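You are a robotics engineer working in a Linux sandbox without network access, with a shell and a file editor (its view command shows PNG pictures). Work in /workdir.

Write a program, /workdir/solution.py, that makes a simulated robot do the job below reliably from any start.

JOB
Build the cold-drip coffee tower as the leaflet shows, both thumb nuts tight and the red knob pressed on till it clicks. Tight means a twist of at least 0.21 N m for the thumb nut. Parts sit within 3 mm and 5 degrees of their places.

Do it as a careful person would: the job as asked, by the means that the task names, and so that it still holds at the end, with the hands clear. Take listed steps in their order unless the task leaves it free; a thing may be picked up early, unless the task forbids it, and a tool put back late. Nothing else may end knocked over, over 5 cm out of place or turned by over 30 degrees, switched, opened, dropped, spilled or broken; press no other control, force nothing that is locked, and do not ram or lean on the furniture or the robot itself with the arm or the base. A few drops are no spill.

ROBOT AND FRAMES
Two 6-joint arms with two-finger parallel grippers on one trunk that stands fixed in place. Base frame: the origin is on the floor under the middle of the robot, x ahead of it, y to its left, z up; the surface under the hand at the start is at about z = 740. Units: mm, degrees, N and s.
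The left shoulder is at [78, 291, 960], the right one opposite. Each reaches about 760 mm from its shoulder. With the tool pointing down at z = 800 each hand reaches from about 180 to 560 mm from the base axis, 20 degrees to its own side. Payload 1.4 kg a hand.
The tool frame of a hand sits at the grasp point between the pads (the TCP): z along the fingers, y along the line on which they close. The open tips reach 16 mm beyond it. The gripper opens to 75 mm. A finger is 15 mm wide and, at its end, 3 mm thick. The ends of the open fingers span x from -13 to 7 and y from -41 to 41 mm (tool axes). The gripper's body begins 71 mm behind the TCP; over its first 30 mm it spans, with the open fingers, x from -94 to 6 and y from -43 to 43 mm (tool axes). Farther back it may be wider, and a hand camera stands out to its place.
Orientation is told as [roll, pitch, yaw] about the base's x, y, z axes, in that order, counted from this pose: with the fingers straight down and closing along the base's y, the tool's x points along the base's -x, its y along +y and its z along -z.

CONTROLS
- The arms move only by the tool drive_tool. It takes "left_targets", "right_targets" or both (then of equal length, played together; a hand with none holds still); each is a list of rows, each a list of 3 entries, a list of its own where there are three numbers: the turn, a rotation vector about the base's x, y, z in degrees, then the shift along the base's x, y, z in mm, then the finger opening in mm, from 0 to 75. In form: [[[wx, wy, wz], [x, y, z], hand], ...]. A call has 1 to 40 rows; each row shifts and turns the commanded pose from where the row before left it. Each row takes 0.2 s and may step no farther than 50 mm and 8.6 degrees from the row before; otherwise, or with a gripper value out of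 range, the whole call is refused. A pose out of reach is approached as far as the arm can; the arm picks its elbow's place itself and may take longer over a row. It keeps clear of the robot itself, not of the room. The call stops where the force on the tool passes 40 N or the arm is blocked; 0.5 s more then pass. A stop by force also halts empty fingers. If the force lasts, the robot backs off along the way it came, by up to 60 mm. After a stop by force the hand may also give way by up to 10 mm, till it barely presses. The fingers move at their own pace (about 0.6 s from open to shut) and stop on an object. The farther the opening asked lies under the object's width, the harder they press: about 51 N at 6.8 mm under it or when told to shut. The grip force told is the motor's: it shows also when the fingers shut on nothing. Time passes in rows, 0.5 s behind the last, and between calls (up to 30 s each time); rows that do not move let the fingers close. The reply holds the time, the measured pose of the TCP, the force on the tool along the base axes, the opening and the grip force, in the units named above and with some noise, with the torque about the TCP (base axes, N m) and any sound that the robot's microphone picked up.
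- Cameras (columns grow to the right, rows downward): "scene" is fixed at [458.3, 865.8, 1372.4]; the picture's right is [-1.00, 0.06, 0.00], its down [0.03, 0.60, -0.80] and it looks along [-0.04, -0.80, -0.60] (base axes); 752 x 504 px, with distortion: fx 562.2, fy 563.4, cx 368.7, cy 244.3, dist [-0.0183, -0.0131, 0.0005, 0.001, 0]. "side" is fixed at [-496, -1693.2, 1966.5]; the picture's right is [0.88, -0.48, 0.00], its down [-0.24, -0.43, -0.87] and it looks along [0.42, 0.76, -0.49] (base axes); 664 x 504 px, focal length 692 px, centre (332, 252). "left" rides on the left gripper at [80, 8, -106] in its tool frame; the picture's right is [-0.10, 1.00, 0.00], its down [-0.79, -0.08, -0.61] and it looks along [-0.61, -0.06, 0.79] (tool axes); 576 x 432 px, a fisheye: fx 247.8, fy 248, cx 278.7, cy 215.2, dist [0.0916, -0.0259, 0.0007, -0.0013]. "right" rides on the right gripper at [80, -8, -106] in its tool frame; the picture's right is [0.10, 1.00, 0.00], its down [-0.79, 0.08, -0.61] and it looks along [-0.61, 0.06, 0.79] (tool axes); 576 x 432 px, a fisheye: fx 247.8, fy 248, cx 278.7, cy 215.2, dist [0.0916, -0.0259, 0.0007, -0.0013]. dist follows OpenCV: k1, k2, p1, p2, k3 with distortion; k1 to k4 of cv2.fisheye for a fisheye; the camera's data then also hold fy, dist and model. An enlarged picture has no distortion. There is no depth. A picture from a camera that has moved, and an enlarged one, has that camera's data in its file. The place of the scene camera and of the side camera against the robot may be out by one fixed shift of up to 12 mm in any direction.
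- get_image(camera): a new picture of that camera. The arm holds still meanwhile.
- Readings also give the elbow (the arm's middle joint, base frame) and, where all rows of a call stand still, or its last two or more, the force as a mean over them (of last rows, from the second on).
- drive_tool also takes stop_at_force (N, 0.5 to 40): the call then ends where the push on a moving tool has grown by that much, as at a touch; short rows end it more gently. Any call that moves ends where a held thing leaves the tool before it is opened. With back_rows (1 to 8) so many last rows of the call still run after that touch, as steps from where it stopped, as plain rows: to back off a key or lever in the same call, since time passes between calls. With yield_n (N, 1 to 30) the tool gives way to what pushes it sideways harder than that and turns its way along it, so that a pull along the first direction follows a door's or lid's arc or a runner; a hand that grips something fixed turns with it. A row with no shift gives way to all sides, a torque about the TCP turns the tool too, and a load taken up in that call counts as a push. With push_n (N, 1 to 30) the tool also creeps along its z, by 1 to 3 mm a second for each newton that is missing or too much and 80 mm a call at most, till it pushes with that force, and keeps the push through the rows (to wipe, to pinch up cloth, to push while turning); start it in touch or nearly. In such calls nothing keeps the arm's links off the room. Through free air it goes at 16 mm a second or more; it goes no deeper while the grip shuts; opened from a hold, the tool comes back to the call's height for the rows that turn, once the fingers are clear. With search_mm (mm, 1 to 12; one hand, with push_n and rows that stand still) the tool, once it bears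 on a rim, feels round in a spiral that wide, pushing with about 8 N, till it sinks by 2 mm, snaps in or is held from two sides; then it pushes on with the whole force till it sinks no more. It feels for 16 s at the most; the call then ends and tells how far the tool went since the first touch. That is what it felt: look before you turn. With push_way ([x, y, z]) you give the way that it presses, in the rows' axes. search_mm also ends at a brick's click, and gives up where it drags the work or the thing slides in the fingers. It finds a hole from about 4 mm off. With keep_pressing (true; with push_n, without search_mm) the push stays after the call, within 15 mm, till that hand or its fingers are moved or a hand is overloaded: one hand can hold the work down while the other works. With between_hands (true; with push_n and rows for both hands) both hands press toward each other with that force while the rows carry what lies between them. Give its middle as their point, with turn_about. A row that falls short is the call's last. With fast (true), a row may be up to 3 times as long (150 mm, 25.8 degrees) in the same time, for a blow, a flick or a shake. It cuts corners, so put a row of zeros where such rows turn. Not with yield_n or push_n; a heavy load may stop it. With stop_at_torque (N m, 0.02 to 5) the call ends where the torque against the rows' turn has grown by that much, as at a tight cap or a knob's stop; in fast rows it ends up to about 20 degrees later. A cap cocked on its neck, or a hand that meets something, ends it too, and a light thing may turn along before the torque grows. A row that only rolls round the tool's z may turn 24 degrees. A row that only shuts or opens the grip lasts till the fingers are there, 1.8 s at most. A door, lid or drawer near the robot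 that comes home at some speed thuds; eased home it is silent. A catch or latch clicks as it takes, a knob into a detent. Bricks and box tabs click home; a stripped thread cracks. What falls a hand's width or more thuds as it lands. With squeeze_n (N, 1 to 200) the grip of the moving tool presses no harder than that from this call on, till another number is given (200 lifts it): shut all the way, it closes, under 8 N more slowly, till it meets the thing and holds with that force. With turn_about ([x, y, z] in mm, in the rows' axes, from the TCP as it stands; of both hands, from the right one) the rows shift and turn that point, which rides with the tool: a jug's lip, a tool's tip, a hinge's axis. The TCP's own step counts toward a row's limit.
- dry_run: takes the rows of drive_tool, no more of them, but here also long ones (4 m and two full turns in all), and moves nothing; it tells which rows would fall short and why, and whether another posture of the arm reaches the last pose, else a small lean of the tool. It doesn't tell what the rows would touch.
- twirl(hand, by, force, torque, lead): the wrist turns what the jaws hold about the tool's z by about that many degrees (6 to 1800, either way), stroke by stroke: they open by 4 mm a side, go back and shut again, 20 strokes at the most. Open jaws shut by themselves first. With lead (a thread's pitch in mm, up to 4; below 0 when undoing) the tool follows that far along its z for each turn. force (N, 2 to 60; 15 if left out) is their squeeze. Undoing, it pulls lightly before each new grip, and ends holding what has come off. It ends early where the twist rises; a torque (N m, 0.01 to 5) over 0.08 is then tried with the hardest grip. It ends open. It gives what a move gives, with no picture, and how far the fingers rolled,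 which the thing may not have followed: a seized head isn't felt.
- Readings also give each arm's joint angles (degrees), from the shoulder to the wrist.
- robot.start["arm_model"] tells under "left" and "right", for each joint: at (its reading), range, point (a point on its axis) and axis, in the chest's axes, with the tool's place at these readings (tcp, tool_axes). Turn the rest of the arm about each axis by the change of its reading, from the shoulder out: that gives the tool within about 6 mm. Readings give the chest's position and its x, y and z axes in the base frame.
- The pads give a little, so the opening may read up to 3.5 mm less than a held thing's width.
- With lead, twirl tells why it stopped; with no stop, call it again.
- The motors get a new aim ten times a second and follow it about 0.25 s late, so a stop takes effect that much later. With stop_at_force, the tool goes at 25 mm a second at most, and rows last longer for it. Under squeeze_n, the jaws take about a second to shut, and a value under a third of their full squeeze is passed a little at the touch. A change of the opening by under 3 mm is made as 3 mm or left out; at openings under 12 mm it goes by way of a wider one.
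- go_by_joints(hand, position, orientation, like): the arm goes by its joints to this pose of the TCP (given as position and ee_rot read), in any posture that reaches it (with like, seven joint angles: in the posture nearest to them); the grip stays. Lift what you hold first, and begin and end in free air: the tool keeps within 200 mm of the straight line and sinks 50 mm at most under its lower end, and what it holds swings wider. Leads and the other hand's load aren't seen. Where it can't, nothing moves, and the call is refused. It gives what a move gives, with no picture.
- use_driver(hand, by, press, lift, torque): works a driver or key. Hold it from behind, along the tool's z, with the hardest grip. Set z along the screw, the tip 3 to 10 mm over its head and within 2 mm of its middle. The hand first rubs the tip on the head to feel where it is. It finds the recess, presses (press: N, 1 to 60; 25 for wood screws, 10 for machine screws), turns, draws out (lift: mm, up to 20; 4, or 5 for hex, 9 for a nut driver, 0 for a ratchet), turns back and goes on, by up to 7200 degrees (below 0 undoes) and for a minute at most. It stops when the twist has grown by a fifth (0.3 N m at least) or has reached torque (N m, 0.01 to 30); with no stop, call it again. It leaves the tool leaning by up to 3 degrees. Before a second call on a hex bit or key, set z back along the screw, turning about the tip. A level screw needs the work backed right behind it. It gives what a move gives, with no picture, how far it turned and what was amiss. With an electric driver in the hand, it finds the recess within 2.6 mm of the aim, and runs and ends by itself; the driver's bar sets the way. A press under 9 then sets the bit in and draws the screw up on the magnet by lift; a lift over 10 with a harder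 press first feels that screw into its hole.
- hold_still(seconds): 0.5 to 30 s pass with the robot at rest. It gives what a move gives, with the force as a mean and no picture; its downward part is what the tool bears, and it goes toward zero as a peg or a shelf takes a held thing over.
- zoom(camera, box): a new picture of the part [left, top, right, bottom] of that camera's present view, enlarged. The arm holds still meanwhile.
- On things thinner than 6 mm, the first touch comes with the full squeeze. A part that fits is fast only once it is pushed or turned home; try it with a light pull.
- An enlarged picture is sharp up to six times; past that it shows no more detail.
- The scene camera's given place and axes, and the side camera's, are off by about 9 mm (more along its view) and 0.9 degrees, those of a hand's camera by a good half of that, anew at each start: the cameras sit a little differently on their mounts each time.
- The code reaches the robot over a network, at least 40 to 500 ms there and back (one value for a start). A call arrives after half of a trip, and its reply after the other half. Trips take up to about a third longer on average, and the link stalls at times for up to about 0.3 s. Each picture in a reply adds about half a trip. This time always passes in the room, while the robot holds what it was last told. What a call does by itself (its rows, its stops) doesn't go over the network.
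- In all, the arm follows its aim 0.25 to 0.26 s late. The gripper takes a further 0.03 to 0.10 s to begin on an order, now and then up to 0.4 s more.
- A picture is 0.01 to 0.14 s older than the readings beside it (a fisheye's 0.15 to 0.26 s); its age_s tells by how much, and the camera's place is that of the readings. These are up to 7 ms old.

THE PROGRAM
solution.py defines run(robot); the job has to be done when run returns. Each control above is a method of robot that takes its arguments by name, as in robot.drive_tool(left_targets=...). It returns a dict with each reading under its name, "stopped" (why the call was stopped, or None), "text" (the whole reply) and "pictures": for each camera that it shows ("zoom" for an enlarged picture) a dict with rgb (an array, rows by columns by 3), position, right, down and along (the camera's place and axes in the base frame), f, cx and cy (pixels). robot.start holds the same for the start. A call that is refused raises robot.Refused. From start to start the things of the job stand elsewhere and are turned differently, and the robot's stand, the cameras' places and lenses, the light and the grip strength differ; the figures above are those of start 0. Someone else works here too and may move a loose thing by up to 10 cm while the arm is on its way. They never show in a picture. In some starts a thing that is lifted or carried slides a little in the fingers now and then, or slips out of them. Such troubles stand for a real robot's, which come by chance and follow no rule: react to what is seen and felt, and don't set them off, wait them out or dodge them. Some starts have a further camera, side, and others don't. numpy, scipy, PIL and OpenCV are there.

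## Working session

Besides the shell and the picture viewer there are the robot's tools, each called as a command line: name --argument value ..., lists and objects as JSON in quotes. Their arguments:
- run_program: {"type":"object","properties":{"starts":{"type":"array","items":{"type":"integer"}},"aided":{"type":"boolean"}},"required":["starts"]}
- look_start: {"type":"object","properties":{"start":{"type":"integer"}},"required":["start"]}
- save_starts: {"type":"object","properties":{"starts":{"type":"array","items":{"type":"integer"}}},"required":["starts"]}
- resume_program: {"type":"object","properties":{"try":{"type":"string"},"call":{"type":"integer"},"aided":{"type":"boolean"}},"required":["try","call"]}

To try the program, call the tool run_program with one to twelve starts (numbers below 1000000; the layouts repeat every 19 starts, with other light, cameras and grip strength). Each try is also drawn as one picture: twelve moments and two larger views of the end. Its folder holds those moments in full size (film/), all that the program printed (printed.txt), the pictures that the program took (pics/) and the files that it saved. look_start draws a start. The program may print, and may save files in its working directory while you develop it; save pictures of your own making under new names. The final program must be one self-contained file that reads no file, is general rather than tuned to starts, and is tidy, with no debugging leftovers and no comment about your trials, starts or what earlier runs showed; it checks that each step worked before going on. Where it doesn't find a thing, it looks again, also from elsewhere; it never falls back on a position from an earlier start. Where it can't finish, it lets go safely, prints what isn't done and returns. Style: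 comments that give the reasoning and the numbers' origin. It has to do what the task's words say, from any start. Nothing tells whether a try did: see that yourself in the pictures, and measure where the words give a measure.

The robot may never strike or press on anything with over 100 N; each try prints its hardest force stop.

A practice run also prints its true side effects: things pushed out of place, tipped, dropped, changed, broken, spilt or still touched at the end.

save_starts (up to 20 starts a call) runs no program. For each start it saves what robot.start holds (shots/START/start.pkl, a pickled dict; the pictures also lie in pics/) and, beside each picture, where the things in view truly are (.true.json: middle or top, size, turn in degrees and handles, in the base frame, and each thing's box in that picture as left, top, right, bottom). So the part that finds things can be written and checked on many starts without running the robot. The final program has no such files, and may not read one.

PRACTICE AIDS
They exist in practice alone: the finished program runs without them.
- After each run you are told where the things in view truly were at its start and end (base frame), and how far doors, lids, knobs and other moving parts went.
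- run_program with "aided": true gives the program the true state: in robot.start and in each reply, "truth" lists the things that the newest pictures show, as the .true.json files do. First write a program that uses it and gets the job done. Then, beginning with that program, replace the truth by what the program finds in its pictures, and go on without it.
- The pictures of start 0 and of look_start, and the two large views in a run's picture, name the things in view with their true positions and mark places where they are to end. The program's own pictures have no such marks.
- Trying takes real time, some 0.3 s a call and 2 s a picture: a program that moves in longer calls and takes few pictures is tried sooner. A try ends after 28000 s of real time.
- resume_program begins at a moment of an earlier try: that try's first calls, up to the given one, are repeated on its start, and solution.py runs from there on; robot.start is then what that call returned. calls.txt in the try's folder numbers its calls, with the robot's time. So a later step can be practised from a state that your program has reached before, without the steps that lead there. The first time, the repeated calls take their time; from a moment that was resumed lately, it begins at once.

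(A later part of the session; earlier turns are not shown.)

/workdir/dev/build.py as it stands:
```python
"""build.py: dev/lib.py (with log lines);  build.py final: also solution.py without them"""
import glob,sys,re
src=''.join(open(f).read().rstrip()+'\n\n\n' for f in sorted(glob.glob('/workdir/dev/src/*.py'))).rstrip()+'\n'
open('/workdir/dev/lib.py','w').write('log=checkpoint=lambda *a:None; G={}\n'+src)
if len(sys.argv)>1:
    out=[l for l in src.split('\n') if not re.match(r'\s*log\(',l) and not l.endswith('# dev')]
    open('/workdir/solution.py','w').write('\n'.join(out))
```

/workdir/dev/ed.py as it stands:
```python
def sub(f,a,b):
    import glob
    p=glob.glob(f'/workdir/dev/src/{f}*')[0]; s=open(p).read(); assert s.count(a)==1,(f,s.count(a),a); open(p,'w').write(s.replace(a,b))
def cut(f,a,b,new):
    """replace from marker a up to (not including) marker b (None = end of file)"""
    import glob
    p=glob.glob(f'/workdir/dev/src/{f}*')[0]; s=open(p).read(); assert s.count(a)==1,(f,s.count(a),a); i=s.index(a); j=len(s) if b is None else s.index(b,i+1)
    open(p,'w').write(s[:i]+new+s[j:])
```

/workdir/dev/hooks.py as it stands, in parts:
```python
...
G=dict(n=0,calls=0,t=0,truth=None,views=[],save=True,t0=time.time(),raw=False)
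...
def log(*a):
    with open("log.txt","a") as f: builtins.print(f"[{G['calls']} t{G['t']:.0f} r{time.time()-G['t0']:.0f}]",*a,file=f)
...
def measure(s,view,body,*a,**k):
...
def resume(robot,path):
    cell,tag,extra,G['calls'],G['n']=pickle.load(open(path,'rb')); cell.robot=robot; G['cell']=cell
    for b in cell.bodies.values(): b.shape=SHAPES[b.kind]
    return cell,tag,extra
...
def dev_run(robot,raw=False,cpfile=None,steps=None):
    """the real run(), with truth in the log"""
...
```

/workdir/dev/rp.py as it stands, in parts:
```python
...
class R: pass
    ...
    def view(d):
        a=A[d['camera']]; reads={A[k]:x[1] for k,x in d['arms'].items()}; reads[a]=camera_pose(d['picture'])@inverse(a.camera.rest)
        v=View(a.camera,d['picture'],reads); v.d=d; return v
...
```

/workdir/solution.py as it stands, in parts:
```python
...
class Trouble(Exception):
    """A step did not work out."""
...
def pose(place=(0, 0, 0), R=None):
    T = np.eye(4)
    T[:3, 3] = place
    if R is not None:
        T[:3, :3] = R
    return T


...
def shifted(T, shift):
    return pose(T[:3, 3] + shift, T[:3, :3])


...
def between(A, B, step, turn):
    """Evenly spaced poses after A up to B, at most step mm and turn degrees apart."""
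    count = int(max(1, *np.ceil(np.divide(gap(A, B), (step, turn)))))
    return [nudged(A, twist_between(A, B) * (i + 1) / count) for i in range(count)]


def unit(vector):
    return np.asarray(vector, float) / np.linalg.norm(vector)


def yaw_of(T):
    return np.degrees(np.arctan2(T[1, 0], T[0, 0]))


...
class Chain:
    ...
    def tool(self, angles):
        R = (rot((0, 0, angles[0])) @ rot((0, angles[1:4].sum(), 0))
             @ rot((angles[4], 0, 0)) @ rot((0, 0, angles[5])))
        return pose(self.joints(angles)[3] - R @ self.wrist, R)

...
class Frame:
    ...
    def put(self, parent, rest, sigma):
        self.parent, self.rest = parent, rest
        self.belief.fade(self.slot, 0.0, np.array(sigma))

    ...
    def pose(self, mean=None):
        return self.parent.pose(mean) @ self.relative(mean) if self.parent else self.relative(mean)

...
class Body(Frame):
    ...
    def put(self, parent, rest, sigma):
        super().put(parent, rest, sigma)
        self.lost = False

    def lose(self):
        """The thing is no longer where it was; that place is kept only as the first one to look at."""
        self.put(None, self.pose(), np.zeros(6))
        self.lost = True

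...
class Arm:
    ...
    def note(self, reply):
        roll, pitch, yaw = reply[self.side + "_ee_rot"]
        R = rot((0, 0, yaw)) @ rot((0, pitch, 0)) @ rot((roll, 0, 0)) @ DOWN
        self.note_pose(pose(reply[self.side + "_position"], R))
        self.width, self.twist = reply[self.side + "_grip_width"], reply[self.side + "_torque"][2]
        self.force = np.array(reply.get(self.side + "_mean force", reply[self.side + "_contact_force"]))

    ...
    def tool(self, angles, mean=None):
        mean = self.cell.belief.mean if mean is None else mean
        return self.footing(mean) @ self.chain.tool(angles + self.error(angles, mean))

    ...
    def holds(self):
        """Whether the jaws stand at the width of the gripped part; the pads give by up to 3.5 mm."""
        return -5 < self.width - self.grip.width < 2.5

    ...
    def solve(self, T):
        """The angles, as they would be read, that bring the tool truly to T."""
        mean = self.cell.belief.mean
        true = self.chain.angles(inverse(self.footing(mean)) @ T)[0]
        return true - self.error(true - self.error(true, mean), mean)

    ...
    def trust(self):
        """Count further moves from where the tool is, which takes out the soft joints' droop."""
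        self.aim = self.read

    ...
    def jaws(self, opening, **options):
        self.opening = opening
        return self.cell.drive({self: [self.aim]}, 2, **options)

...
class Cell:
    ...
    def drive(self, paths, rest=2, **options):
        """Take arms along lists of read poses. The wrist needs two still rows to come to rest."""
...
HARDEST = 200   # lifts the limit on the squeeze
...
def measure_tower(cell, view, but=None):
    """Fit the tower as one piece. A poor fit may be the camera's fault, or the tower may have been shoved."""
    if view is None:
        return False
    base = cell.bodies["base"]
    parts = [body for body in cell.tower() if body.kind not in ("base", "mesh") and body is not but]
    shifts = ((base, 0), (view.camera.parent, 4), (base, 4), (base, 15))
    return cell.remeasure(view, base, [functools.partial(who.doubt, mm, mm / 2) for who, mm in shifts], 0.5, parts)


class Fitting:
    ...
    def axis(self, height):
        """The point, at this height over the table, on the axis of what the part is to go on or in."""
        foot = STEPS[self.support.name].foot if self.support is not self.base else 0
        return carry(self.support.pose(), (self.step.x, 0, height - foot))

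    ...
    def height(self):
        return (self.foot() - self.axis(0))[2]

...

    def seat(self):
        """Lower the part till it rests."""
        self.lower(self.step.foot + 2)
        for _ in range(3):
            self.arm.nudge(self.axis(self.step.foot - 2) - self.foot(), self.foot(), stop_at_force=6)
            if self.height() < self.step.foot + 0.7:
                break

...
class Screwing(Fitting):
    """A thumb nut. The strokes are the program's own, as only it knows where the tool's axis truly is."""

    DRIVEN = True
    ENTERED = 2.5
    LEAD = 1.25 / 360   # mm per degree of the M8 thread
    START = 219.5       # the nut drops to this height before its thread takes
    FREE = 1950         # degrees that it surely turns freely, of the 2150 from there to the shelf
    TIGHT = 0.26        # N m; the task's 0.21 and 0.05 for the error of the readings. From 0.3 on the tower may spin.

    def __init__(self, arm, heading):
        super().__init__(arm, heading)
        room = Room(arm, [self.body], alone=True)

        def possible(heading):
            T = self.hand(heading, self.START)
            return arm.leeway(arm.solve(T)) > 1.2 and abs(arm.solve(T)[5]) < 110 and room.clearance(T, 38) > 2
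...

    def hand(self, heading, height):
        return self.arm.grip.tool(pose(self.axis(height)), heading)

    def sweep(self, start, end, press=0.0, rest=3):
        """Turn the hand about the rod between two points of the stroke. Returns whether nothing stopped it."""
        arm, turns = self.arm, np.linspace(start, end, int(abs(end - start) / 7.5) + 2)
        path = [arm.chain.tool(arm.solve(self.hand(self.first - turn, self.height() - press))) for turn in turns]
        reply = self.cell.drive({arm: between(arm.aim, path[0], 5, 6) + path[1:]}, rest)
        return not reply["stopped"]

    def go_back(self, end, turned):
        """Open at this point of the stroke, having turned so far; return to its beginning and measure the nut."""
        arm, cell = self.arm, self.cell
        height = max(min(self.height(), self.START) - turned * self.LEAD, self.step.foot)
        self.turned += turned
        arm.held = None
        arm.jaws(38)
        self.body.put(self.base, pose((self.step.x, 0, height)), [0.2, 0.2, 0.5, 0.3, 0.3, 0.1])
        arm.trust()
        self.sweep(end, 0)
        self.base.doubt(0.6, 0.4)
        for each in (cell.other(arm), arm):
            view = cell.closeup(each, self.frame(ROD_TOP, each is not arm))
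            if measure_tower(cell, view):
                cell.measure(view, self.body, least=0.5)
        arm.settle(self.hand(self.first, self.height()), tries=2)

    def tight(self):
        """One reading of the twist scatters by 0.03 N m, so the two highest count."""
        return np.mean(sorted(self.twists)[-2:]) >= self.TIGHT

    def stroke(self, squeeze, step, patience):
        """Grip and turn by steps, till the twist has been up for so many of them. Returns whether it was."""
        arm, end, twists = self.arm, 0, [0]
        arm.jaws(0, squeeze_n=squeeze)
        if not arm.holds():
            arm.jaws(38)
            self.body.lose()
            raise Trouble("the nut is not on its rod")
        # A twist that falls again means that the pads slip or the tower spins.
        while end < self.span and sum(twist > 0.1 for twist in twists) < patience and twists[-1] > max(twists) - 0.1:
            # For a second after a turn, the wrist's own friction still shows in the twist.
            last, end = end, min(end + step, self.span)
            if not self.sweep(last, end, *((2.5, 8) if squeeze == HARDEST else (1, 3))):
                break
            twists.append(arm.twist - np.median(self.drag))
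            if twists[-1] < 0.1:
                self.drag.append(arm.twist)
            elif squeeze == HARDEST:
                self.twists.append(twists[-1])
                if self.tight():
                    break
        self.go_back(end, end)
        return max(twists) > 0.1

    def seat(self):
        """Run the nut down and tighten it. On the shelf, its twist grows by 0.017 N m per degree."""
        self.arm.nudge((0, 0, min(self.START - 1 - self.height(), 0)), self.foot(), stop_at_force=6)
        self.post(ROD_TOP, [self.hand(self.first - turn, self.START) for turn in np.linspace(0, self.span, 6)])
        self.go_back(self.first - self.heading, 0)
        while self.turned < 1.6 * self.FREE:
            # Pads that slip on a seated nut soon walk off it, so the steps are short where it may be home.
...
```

```bash
cd /workdir/dev; sed -n 1,75p src/30_chain.py | grep -n "class Belief" ; grep -n -A75 "^class Belief" src/*.py | cut -d- -f3- | sed -n 1,130p; cat ed.py; ls ../runs/050_start98/cp; grep -n -E "CP nut 1|plan nut 1|stroke " ../runs/050_start98/log.txt; sed -n '770,782p' ../runs/050_start98/calls.txt | cut -c1-150
```

```text
63:class Belief:
src/30_chain.py:63:class Belief:
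    """One Gaussian over every unknown: the errors of arms and cameras, and the parts' places."""

    def __init__(self):
        self.mean, self.cov = np.zeros(0), np.zeros((0, 0))

    def add(self, sigma):
        slot = len(self.mean) + np.arange(len(sigma))
        self.mean, self.cov = np.pad(self.mean, (0, len(slot))), np.pad(self.cov, (0, len(slot)))
        self.loosen(slot, sigma)
        return slot

    def loosen(self, slot, sigma):
        self.cov[slot, slot] += np.square(sigma)

    def fade(self, slot, keep, sigma):
        """Keep only a share of what is known about these unknowns; sigma is their natural spread."""
        keep = np.broadcast_to(keep, len(slot))
        self.mean[slot] *= keep
        self.cov[slot] *= keep[:, None]
        self.cov[:, slot] *= keep
        self.loosen(slot, np.sqrt(1 - keep ** 2) * sigma)

    def slopes(self, function, slots):
        """How the pose function(mean) moves, in its own axes, with each unknown."""
        centre, slopes = function(self.mean), np.zeros((6, len(self.mean)))
        for i in slots:
            mean = self.mean.copy()
            mean[i] += 0.01
            slopes[:, i] = twist_between(centre, function(mean)) / 0.01
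        return slopes

    def update(self, slopes, information, pull):
        """Kalman update with a measurement of a pose, in information form."""
        cross = self.cov @ slopes.T
        gain = cross @ np.linalg.inv(np.eye(6) + information @ slopes @ cross)
        self.mean += gain @ pull
        self.cov -= gain @ information @ cross.T
        self.cov = (self.cov + self.cov.T) / 2


class Frame:
    """A pose under estimation: a nominal pose on a parent, corrected by six unknowns."""

    def __init__(self, belief):
        self.belief, self.slot = belief, belief.add(np.ones(6))
        self.parent = self.rest = None

    def put(self, parent, rest, sigma):
        self.parent, self.rest = parent, rest
        self.belief.fade(self.slot, 0.0, np.array(sigma))

    def relative(self, mean=None):
        return nudged(self.rest, (self.belief.mean if mean is None else mean)[self.slot])

    def pose(self, mean=None):
        return self.parent.pose(mean) @ self.relative(mean) if self.parent else self.relative(mean)

    def slots(self):
        return np.r_[self.slot, self.parent.slots()] if self.parent else self.slot


class Body(Frame):
    """A thing that rests on the table (no parent), in a hand or on the tower."""

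    def __init__(self, belief, name):
        super().__init__(belief)
        self.name, self.kind = name, name.split()[0]
        self.shape, self.rest, self.lost = SHAPES[self.kind], upright(450, 0), True

    def __str__(self):
        return self.kind + " spacer" * (self.kind in ("long", "short"))

    def put(self, parent, rest, sigma):
        super().put(parent, rest, sigma)
        self.lost = False
def sub(f,a,b):
    import glob
    p=glob.glob(f'/workdir/dev/src/{f}*')[0]; s=open(p).read(); assert s.count(a)==1,(f,s.count(a),a); open(p,'w').write(s.replace(a,b))
def cut(f,a,b,new):
    """replace from marker a up to (not including) marker b (None = end of file)"""
    import glob
    p=glob.glob(f'/workdir/dev/src/{f}*')[0]; s=open(p).read(); assert s.count(a)==1,(f,s.count(a),a); i=s.index(a); j=len(s) if b is None else s.index(b,i+1)
    open(p,'w').write(s[:i]+new+s[j:])
0041.pkl
0130.pkl
0174.pkl
0246.pkl
0299.pkl
0337.pkl
0371.pkl
0412.pkl
0475.pkl
0505.pkl
0552.pkl
0599.pkl
0809.pkl
0812.seek
0816.examine
0818.seek
0822.examine
0824.seek
0827.seek
0830.seek
0832.seek
0835.seek
0839.examine
0842.seek
0843.seek
0845.seek
0846.seek
0848.seek
0851.seek
0853.seek
0855.seek
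0858.seek
0860.seek
0863.seek
0866.seek
0870.examine
0872.seek
0877.examine
0882.examine
0886.examine
0891.examine
0895.examine
0899.examine
0903.examine
0908.examine
0912.examine
0917.examine
0921.examine
0925.examine
0929.examine
0934.examine
0938.examine
0943.examine
0947.examine
0952.examine
0952.pkl
0953.seek
0955.seek
0957.seek
0961.examine
0963.seek
0964.seek
0966.seek
0968.seek
0970.seek
0971.seek
0973.seek
0976.seek
0980.examine
0982.seek
0983.seek
0985.seek
0987.seek
0989.seek
0991.seek
0993.seek
0998.examine
1002.examine
1006.examine
1010.examine
1015.examine
1019.examine
1024.examine
1029.examine
1034.examine
1038.examine
1043.examine
1047.examine
1052.examine
1057.examine
1062.examine
1066.examine
1066.pkl
1068.seek
1072.examine
1074.seek
1078.examine
1082.examine
1084.seek
1086.seek
1088.seek
1091.seek
1094.seek
1097.seek
1098.seek
1100.seek
1103.seek
1106.seek
1107.seek
1109.seek
1112.seek
1115.seek
1116.seek
1118.seek
1120.seek
1122.seek
1126.examine
1131.examine
1135.examine
1139.examine
1144.examine
1149.examine
1154.examine
1159.examine
1163.examine
1167.examine
1172.examine
1176.examine
1181.examine
1185.examine
1189.examine
1193.examine
1198.examine
1202.examine
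1207.examine
1207.pkl
1208.seek
1210.seek
1212.seek
1216.examine
1218.seek
1219.seek
1221.seek
1223.seek
1225.seek
1226.seek
1228.seek
1231.seek
1235.examine
1237.seek
1238.seek
1240.seek
1242.seek
1244.seek
1246.seek
1248.seek
1253.examine
1257.examine
1261.examine
1266.examine
1270.examine
1275.examine
1280.examine
1285.examine
1289.examine
1293.examine
1298.examine
1303.examine
1307.examine
1312.examine
1317.examine
1322.examine
816:[599 t1282 r1329] CP nut 1
828:[619 t1329 r1368] plan nut 1 13.8 left (Grip(tilt=0, tip=4.5, pad=(0, 0, 12), width=28, offset=(0, 0), turn=None), -60, 45)
835:[634 t1366 r1390] stroke 65 -85
1048:[809 t1813 r2138] CP nut 1
1103:[952 t2277 r2460] CP nut 1
1144:[1066 t2647 r2720] CP nut 1
1212:[1207 t3076 r3013] CP nut 1
770 1715.6 s drive_tool
771 1718.0 s drive_tool
772 1720.4 s drive_tool
773 1722.8 s drive_tool
774 1725.2 s drive_tool
775 1727.9 s drive_tool
776 1733.1 s drive_tool
777 1733.6 s zoom
778 1734.4 s zoom
779 1736.4 s drive_tool
780 1738.2 s drive_tool
781 1741.2 s drive_tool
782 1744.2 s drive_tool
```

```bash
cd /workdir/dev; cat > /tmp/e.py <<'E'
from ed import *
sub('80_tower','''    shifts = ((base, 0), (view.camera.parent, 4), (base, 4), (base, 15))
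''','''    # Bare rods show so few edges that a wide search soon finds a false fit that beats a fair true one.
    if len(parts) < 2 and cell.measure(view, base, 0.5, riders=parts):
        return True
    shifts = ((base, 0), (view.camera.parent, 4), (base, 4), (base, 15))
''')
cut('80_tower','''    def hand(self, heading, height):''','''    def go_back(self''','''    def hand(self, heading, height):
        return self.arm.grip.tool(pose(self.axis(height)), heading)

    def sweep(self, start, end, press=(0, 0, 0), rest=3):
        """Turn the hand about the rod between two points of the stroke. Returns whether nothing stopped it."""
        arm, turns = self.arm, np.linspace(start, end, int(abs(end - start) / 7.5) + 2)
        path = [arm.chain.tool(arm.solve(shifted(self.hand(self.first - turn, self.height()), press)))
                for turn in turns]
        reply = self.cell.drive({arm: between(arm.aim, path[0], 5, 6) + path[1:]}, rest)
        log('sweep', start, end, arm.force, arm.twist, arm.width)
        return not reply["stopped"]

''')
cut('80_tower','''    def stroke(self, squeeze''','''    def seat(self):
        """Run the nut''','''    def stroke(self, squeeze, step, patience):
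        """Grip and turn by steps, for so many of them once the twist has come up. Returns whether it did."""
        arm, end, twists = self.arm, 0, [0]
        arm.jaws(0, squeeze_n=squeeze)
        if not arm.holds():
            arm.jaws(38)
            self.body.lose()
            raise Trouble("the nut is not on its rod")
        # A pull of 2 N outward puts the tower's weight on its two near feet, and it then spins at half the twist.
        # So the tightening hand leans inward. It also rests longer, till the wrist's own friction has died away.
        inward = unit(self.base.pose()[:3, 3] - self.axis(0))
        press, rest = (self.LEAN * inward - (0, 0, 2.5), 8) if squeeze == HARDEST else ((0, 0, -1), 3)
        # A twist that falls again means that the pads slip or the tower spins.
        while end < self.span and patience and twists[-1] > max(twists) - 0.1:
            last, end = end, min(end + step, self.span)
            if not self.sweep(last, end, press, rest):
                break
            twists.append(arm.twist - np.median(self.drag))
            if max(twists) < 0.1:
                self.drag.append(arm.twist)
                continue
            patience -= 1
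            if squeeze == HARDEST:
                self.twists.append(twists[-1])
                if self.tight():
                    break
        self.go_back(end, end)
        return max(twists) > 0.1

''')
sub('80_tower','''    TIGHT = 0.26 ''','''    LEAN = 1.0          # mm; as much as the fits may have the hand off the rod
    TIGHT = 0.26 ''')
E
PYTHONPATH=. python3 /tmp/e.py; python3 build.py; grep -n -A3 "^def shifted" src/*.py
cat > sol_spin.py <<'E'
"""practice only: the tightening stroke with a given lean"""
import sys,os,glob; sys.path.insert(0,'/workdir/dev')
from hooks import *
def run(robot):
    def job(robot):
        cell,name,_=resume(robot,'/workdir/runs/050_start98/cp/0809.pkl'); G['verbose']=1
        arm,nut,base=cell.arms[0],cell.bodies['nut 1'],cell.bodies['base']
        for a in cell.arms: a.note(robot.start); a.trust()
        arm.opening=38
        nut.put(base,pose((62,0,212)),[.2,.2,.5,.3,.3,.1]); arm.held=nut
        S=Screwing(arm,45); arm.held=None; S.first,S.span=65,150; S.drag=[.05]*30; Screwing.LEAN=LEANVAL
        S.go_back(0,0); S.go_back(0,0)
        for i in range(3):
            S.stroke(HARDEST,4,6); lib.log('DONE','base',base.pose()[:3,3],yaw_of(base.pose()),S.twists)
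            if S.tight(): break
    lib.run=job
    dev_run(robot,raw=False)
E
sed 's/LEANVAL/0/' sol_spin.py > ../solution.py
```

```text
src/10_geometry.py:59:def shifted(T, shift):
src/10_geometry.py-60-    return pose(T[:3, 3] + shift, T[:3, :3])
src/10_geometry.py-61-
src/10_geometry.py-62-
```

resume_program --try "050_start98" --call 779 --aided true

```text
start 98: the program crashed; ended at 1793 s after 27 calls; force stops 0; side effects: none; picture: runs/051_start98/film.png
truly, at the start (base frame, mm): dripper base middle [457.0, -13.0, 852.0], turned -141.0 degrees; long spacer middle [539.0, 344.0, 800.0], turned -85.0 degrees; short spacer middle [548.0, 244.0, 785.0], turned -85.0 degrees; walnut shelf middle [429.0, 205.0, 746.0], turned -89.0 degrees; long spacer middle [543.0, 294.0, 800.0], turned -85.0 degrees; short spacer middle [553.0, 194.0, 785.0], turned -85.0 degrees; walnut shelf middle [329.0, 180.0, 746.0], turned -78.0 degrees; coffee carafe middle [661.0, -37.0, 777.0], turned 98.0 degrees; filter cup middle [286.0, -162.0, 773.0], turned 16.0 degrees; mesh filter middle [410.0, -328.0, 754.0], turned 124.0 degrees; shower disc middle [446.0, -227.0, 748.0], turned -89.0 degrees; seat collar middle [497.0, -477.0, 748.0], turned 137.0 degrees; water reservoir middle [505.0, -371.0, 779.0], turned -70.0 degrees; valve rod middle [557.0, 144.0, 799.0], turned -85.0 degrees; reservoir lid middle [336.0, -427.0, 748.0], turned -134.0 degrees; thumb nut middle [283.0, 19.0, 747.0], turned -13.0 degrees
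truly, at the end (base frame, mm): dripper base middle [266.0, -9.0, 852.0], turned -107.0 degrees; long spacer middle [248.0, -68.0, 808.0], turned -165.0 degrees; short spacer middle [284.0, 51.0, 905.0], turned -150.0 degrees; walnut shelf middle [266.0, -9.0, 946.0], turned -107.0 degrees; long spacer middle [284.0, 50.0, 808.0], turned 167.0 degrees; short spacer middle [248.0, -68.0, 905.0], turned -150.0 degrees; walnut shelf middle [266.0, -9.0, 864.0], turned -107.0 degrees; coffee carafe middle [266.0, -10.0, 795.0], turned 109.0 degrees; filter cup middle [266.0, -10.0, 877.0], turned 8.0 degrees; mesh filter middle [266.0, -10.0, 887.0], turned 163.0 degrees; shower disc middle [267.0, -10.0, 911.0], turned -65.0 degrees; seat collar middle [266.0, -9.0, 953.0], turned -168.0 degrees; water reservoir middle [505.0, -371.0, 779.0], turned -70.0 degrees; valve rod middle [557.0, 145.0, 799.0], turned -84.0 degrees; reservoir lid middle [336.0, -427.0, 748.0], turned -134.0 degrees; thumb nut middle [284.0, 50.0, 959.0], turned 44.0 degrees
Traceback (most recent call last):
  File "solution.py", line 17, in run
    dev_run(robot,raw=False)
    ~~~~~~~^^^^^^^^^^^^^^^^^
  File "/workdir/dev/hooks.py", line 139, in dev_run
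    else: lib.run(robot)
          ~~~~~~~^^^^^^^
  File "solution.py", line 14, in job
    S.stroke(HARDEST,4,6); lib.log('DONE','base',base.pose()[:3,3],yaw_of(base.pose()),S.twists)
    ~~~~~~~~^^^^^^^^^^^^^
  File "/workdir/dev/lib.py", line 2728, in stroke
    raise Trouble("the nut is not on its rod")
lib.Trouble: the nut is not on its rod
```

```bash
cd /workdir; cp dev/sol_v1.py solution.py; cut -c1-150 runs/051_start98/log.txt
```

```text
[809 t0 r1337] stroke 70 -80
[811 t1740 r1338] sweep 0 0 [ 1.15 -0.67  0.41] -0.01 38.1
[812 t1740 r1340]   v 237 R base ok q0.80 s1.4 n749 d[-2.1 -1.3 -0.2] [-0.3  0.2  0.2]
[812 t1740 r1340]   v 237 R nut 1 ok q0.91 s1.9 n84 d[-0.  -0.4 -0.4] [ 0.2 -0.1 -0. ]
[813 t1740 r1341]   v 238 L base ok q0.68 s1.4 n483 d[-2.6 -0.4  0.4] [-0.1  0.2 -0.1]
[813 t1740 r1341]   v 238 L base ok q0.78 s0.5 n483 d[-2.  -0.4  0. ] [-0.1  0.3 -0.1]
[813 t1740 r1341]   v 238 L base ok q0.78 s0.1 n470 d[-0.2  0.  -0. ] [ 0.  0. -0.]
[813 t1740 r1341]   v 238 L nut 1 ok q0.63 s2.8 n174 d[-0.4 -0.1 -0. ] [-0.1 -0.1  0. ]
[813 t1740 r1341] nut at [ 61.49  -0.33 211.76] 0 92.85716708279125
[815 t1746 r1343] sweep 0 0 [-0.96  1.18 -0.72] -0.01 38.1
[816 t1746 r1344]   v 239 R base ok q0.80 s0.6 n747 d[-0.2 -0.4  0.1] [-0.1  0.   0. ]
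[816 t1746 r1344]   v 239 R nut 1 ok q0.96 s2.0 n84 d[-0.1 -0.4 -0.4] [ 0.2 -0.1 -0.1]
[817 t1746 r1345]   v 240 L base ok q0.78 s0.6 n484 d[-0.3  0.3 -0. ] [ 0.  0. -0.]
[817 t1746 r1345]   v 240 L nut 1 ok q0.67 s3.2 n174 d[-0.6 -0.1  0.1] [-0.1 -0.1  0. ]
[817 t1746 r1345] nut at [ 61.41  -0.32 211.79] 0 92.79035517084147
[820 t1754 r1353] sweep 0 4 [-1.29  2.16  2.53] 0.11 26.2
[821 t1757 r1358] sweep 4 8 [-0.7   1.11  2.65] 0.11 26.2
[822 t1760 r1363] sweep 8 12 [ 0.03 -1.31  3.86] 0.13 26.2
[823 t1763 r1368] sweep 12 16 [-0.5  -1.94  2.25] 0.16 26.2
[824 t1766 r1374] sweep 16 20 [ 1.08 -2.77  5.96] 0.13 26.2
[825 t1769 r1379] sweep 20 24 [-0.57 -1.91  3.71] 0.12 26.2
[826 t1772 r1385] sweep 24 28 [-1.04 -2.01  2.11] 0.15 26.2
[827 t1775 r1390] sweep 28 32 [-0.88 -2.54  3.08] 0.15 26.2
[828 t1778 r1396] sweep 32 36 [-1.92 -2.15  0.73] 0.13 26.2
[830 t1782 r1402] sweep 36 0 [ 1.34 -1.07  0.48] -0.06 38.1
[831 t1782 r1403]   v 241 R base BAD q0.10 s2.8 n748 d[ 1.7 -0.4  0.4] [-0.1 -0.  -0.2]
[831 t1782 r1403]   v 241 R base ok q0.34 s5.0 n748 d[-6.2 31.9 -0.8] [1.6 0.5 1.7]
[831 t1782 r1403]   v 241 R base ok q0.49 s2.5 n673 d[-2.4 -5.3  1.6] [-1.5  0.1  1.4]
[831 t1782 r1403]   v 241 R base ok q0.44 s4.5 n748 d[-7.  28.2  0.7] [ 0.6  0.2 -1.8]
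[831 t1782 r1403]   v 241 R base ok q0.52 s0.9 n696 d[-0.2 -2.5  0.2] [-0.7  0.  -0.7]
[831 t1782 r1403]   v 241 R base BAD q0.13 s2.8 n748 d[-27.8 -29.6  -9.5] [ 0.1  1.9 -6.8]
[832 t1782 r1405]   v 242 L base BAD q0.21 s3.6 n477 d[ 3.3  6.6 -1.9] [ 0.6 -0.4 -0.2]
[832 t1782 r1405]   v 242 L base BAD q0.30 s3.1 n477 d[-19.9  10.3   5.5] [1.2 2.4 0.4]
[832 t1782 r1405]   v 242 L base ok q0.40 s2.0 n477 d[-14.2   5.2   3.4] [0.1 1.1 0.8]
[832 t1782 r1405]   v 242 L base ok q0.56 s0.6 n354 d[ 2.   0.3 -1. ] [ 0.1 -0.5  0.1]
[832 t1782 r1405]   v 242 L base BAD q0.25 s1.6 n477 d[-12.9  15.    3.2] [ 0.4  0.6 -6.6]
[832 t1782 r1405] nut at [ 62.   0. 212.] 36 92.79035517084147
[834 t1789 r1407] DONE base [294.8    0.87 740.  ] 92.79035517084147 [0, 0, 0.11, 0.08, 0.06999999999999999, 0.09999999999999999, 0.09999999999999999,
[834 t1789 r1407] STALE [('base', 30), ('long 1', 49), ('carafe', 31), ('shelf 1', 30), ('cup', 30), ('mesh', 31), ('short 1', 50), ('disc', 31), ('sh
[836 t1792 r1412] USAGE cpu 3 MB 161
```

```bash
cd /workdir/dev; sed 's/LEANVAL/1.0/' sol_spin.py > ../solution.py
```

```text
(no output)
```

resume_program --try "050_start98" --call 779 --aided true

```text
start 98: the program ran to its end; ended at 1777 s after 21 calls; force stops 0; side effects: none; picture: runs/052_start98/film.png
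truly, at the start (base frame, mm): dripper base middle [457.0, -13.0, 852.0], turned -141.0 degrees; long spacer middle [539.0, 344.0, 800.0], turned -85.0 degrees; short spacer middle [548.0, 244.0, 785.0], turned -85.0 degrees; walnut shelf middle [429.0, 205.0, 746.0], turned -89.0 degrees; long spacer middle [543.0, 294.0, 800.0], turned -85.0 degrees; short spacer middle [553.0, 194.0, 785.0], turned -85.0 degrees; walnut shelf middle [329.0, 180.0, 746.0], turned -78.0 degrees; coffee carafe middle [661.0, -37.0, 777.0], turned 98.0 degrees; filter cup middle [286.0, -162.0, 773.0], turned 16.0 degrees; mesh filter middle [410.0, -328.0, 754.0], turned 124.0 degrees; shower disc middle [446.0, -227.0, 748.0], turned -89.0 degrees; seat collar middle [497.0, -477.0, 748.0], turned 137.0 degrees; water reservoir middle [505.0, -371.0, 779.0], turned -70.0 degrees; valve rod middle [557.0, 144.0, 799.0], turned -85.0 degrees; reservoir lid middle [336.0, -427.0, 748.0], turned -134.0 degrees; thumb nut middle [283.0, 19.0, 747.0], turned -13.0 degrees
truly, at the end (base frame, mm): dripper base middle [290.0, -4.0, 852.0], turned -89.0 degrees; long spacer middle [291.0, -65.0, 808.0], turned -147.0 degrees; short spacer middle [288.0, 59.0, 905.0], turned -132.0 degrees; walnut shelf middle [289.0, -3.0, 946.0], turned -89.0 degrees; long spacer middle [288.0, 58.0, 808.0], turned -175.0 degrees; short spacer middle [291.0, -66.0, 905.0], turned -131.0 degrees; walnut shelf middle [290.0, -3.0, 864.0], turned -89.0 degrees; coffee carafe middle [290.0, -4.0, 795.0], turned 127.0 degrees; filter cup middle [291.0, -3.0, 877.0], turned 26.0 degrees; mesh filter middle [291.0, -2.0, 887.0], turned -179.0 degrees; shower disc middle [291.0, -3.0, 911.0], turned -47.0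 degrees; seat collar middle [289.0, -3.0, 953.0], turned -150.0 degrees; water reservoir middle [505.0, -371.0, 779.0], turned -70.0 degrees; valve rod middle [557.0, 145.0, 799.0], turned -84.0 degrees; reservoir lid middle [336.0, -427.0, 748.0], turned -134.0 degrees; thumb nut middle [288.0, 58.0, 959.0], turned 61.0 degrees
```

```bash
cd /workdir; cp dev/sol_v1.py solution.py; cut -c1-150 runs/052_start98/log.txt
```

```text
[809 t0 r1] stroke 70 -80
[811 t1740 r2] sweep 0 0 [ 1.15 -0.67  0.41] -0.01 38.1
[812 t1740 r3]   v 237 R base ok q0.80 s1.4 n748 d[-2.4 -1.6 -0.4] [-0.3  0.2  0.2]
[812 t1740 r4]   v 237 R nut 1 ok q0.88 s1.9 n83 d[-0.  -0.4 -0.4] [ 0.2 -0.1 -0. ]
[813 t1740 r5]   v 238 L base ok q0.78 s0.9 n484 d[-1.8 -0.3  0.2] [-0.1  0.2 -0.1]
[813 t1740 r5]   v 238 L nut 1 ok q0.65 s3.2 n174 d[-0.5 -0.1 -0. ] [-0.1 -0.2  0. ]
[813 t1740 r5] nut at [ 61.42  -0.32 211.76] 0 92.81562097588477
[815 t1746 r7] sweep 0 0 [-0.84  1.13 -0.82] -0.01 38.1
[816 t1746 r8]   v 239 R base ok q0.79 s0.6 n748 d[-0.2 -0.3  0. ] [-0.1  0.   0. ]
[816 t1746 r8]   v 239 R nut 1 ok q0.94 s1.9 n84 d[-0.1 -0.3 -0.4] [ 0.2 -0.1 -0. ]
[817 t1746 r9]   v 240 L base ok q0.77 s0.6 n486 d[-0.3  0.3  0. ] [ 0.  0. -0.]
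[817 t1746 r9]   v 240 L nut 1 ok q0.68 s3.3 n174 d[-0.6 -0.1  0.1] [-0.1 -0.2  0. ]
[817 t1746 r9] nut at [ 61.39  -0.31 211.8 ] 0 92.7684012022165
[820 t1754 r18] sweep 0 4 [-1.42  2.15  4.94] 0.13 26.2
[821 t1757 r24] sweep 4 8 [-0.66  2.64  5.85] 0.21 26.2
[822 t1760 r29] sweep 8 12 [-0.13  1.17  6.08] 0.24 26.2
[823 t1763 r34] sweep 12 16 [-0.16 -0.06  6.06] 0.25 26.2
[824 t1766 r40] sweep 16 20 [ 1.58 -1.33  8.91] 0.31 26.2
[825 t1769 r46] sweep 20 24 [0.03 2.33 6.4 ] 0.37 26.2
[827 t1773 r50] sweep 24 0 [ 1.16 -0.99  0.44] -0.04 38.1
[828 t1773 r51]   v 241 R base ok q0.81 s4.5 n745 d[-0.9  1.9 -0.2] [ 0.   0.1 -1.5]
[828 t1773 r51]   v 241 R nut 1 ok q0.91 s1.6 n81 d[-0.1 -0.3 -0.4] [ 0.1 -0.1 -0. ]
[829 t1773 r53]   v 242 L base ok q0.78 s1.5 n478 d[-0.9  1.1 -0. ] [ 0.1  0.1 -0.1]
[829 t1773 r53]   v 242 L nut 1 ok q0.61 s2.6 n174 d[-0.4 -0.1  0. ] [-0.  -0.2  0. ]
[829 t1773 r53] nut at [ 61.52  -0.28 211.76] 24 91.25397557424657
[830 t1777 r53] DONE base [293.35   0.35 740.  ] 91.25397557424657 [0, 0, 0.15999999999999998, 0.19, 0.2, 0.26, 0.32] truth [([290.0, -4.0, 852.0], -8
[830 t1777 r54] USAGE cpu 1 MB 168
```

```bash
cd /workdir/dev; sed 's/LEANVAL/3.0/' sol_spin.py > ../solution.py
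```

```text
(no output)
```

resume_program --try "050_start98" --call 779 --aided true

```text
start 98: the program ran to its end; ended at 1777 s after 21 calls; force stops 0; side effects: none; picture: runs/053_start98/film.png
truly, at the start (base frame, mm): dripper base middle [457.0, -13.0, 852.0], turned -141.0 degrees; long spacer middle [539.0, 344.0, 800.0], turned -85.0 degrees; short spacer middle [548.0, 244.0, 785.0], turned -85.0 degrees; walnut shelf middle [429.0, 205.0, 746.0], turned -89.0 degrees; long spacer middle [543.0, 294.0, 800.0], turned -85.0 degrees; short spacer middle [553.0, 194.0, 785.0], turned -85.0 degrees; walnut shelf middle [329.0, 180.0, 746.0], turned -78.0 degrees; coffee carafe middle [661.0, -37.0, 777.0], turned 98.0 degrees; filter cup middle [286.0, -162.0, 773.0], turned 16.0 degrees; mesh filter middle [410.0, -328.0, 754.0], turned 124.0 degrees; shower disc middle [446.0, -227.0, 748.0], turned -89.0 degrees; seat collar middle [497.0, -477.0, 748.0], turned 137.0 degrees; water reservoir middle [505.0, -371.0, 779.0], turned -70.0 degrees; valve rod middle [557.0, 144.0, 799.0], turned -85.0 degrees; reservoir lid middle [336.0, -427.0, 748.0], turned -134.0 degrees; thumb nut middle [283.0, 19.0, 747.0], turned -13.0 degrees
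truly, at the end (base frame, mm): dripper base middle [291.0, -3.0, 852.0], turned -88.0 degrees; long spacer middle [293.0, -65.0, 808.0], turned -146.0 degrees; short spacer middle [288.0, 59.0, 905.0], turned -132.0 degrees; walnut shelf middle [290.0, -3.0, 946.0], turned -88.0 degrees; long spacer middle [288.0, 59.0, 808.0], turned -174.0 degrees; short spacer middle [293.0, -65.0, 905.0], turned -131.0 degrees; walnut shelf middle [291.0, -3.0, 864.0], turned -88.0 degrees; coffee carafe middle [292.0, -4.0, 795.0], turned 128.0 degrees; filter cup middle [292.0, -2.0, 877.0], turned 27.0 degrees; mesh filter middle [292.0, -1.0, 887.0], turned -178.0 degrees; shower disc middle [292.0, -2.0, 911.0], turned -46.0 degrees; seat collar middle [290.0, -2.0, 953.0], turned -149.0 degrees; water reservoir middle [505.0, -371.0, 779.0], turned -70.0 degrees; valve rod middle [557.0, 145.0, 799.0], turned -84.0 degrees; reservoir lid middle [336.0, -427.0, 748.0], turned -134.0 degrees; thumb nut middle [288.0, 59.0, 959.0], turned 61.0 degrees
```

```bash
cd /workdir; cp dev/sol_v1.py solution.py; cut -c1-150 runs/053_start98/log.txt | tail -14
```

```text
[820 t1754 r17] sweep 0 4 [-1.03  3.81  4.81] 0.14 26.2
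[821 t1757 r23] sweep 4 8 [1.21 1.64 9.45] 0.23 26.2
[822 t1760 r29] sweep 8 12 [0.56 0.93 7.12] 0.26 26.2
[823 t1763 r34] sweep 12 16 [0.45 0.18 7.04] 0.31 26.2
[824 t1766 r40] sweep 16 20 [0.7 0.1 6.6] 0.23 26.2
[825 t1769 r45] sweep 20 24 [-1.27  2.73  6.07] 0.36 26.2
[827 t1773 r49] sweep 24 0 [ 1.19 -0.79  0.66] 0.0 38.1
[828 t1773 r50]   v 241 R base ok q0.82 s2.1 n741 d[-0.4  0.6 -0.1] [-0.   0.  -0.7]
[828 t1773 r50]   v 241 R nut 1 ok q0.92 s1.6 n77 d[-0.1 -0.3 -0.4] [ 0.1 -0.1 -0. ]
[829 t1773 r51]   v 242 L base ok q0.79 s1.0 n474 d[-0.7  0.6  0.2] [ 0.   0.1 -0. ]
[829 t1773 r51]   v 242 L nut 1 ok q0.64 s2.9 n173 d[-0.5 -0.1  0.1] [-0.1 -0.2  0. ]
[829 t1773 r51] nut at [ 61.46  -0.3  211.77] 24 92.03058055307164
[830 t1776 r52] DONE base [294.14   0.62 740.  ] 92.03058055307164 [0, 0, 0.18, 0.21000000000000002, 0.26, 0.18, 0.31] truth [([291.0, -3.0, 852.0], -
[830 t1776 r52] USAGE cpu 1 MB 168
```

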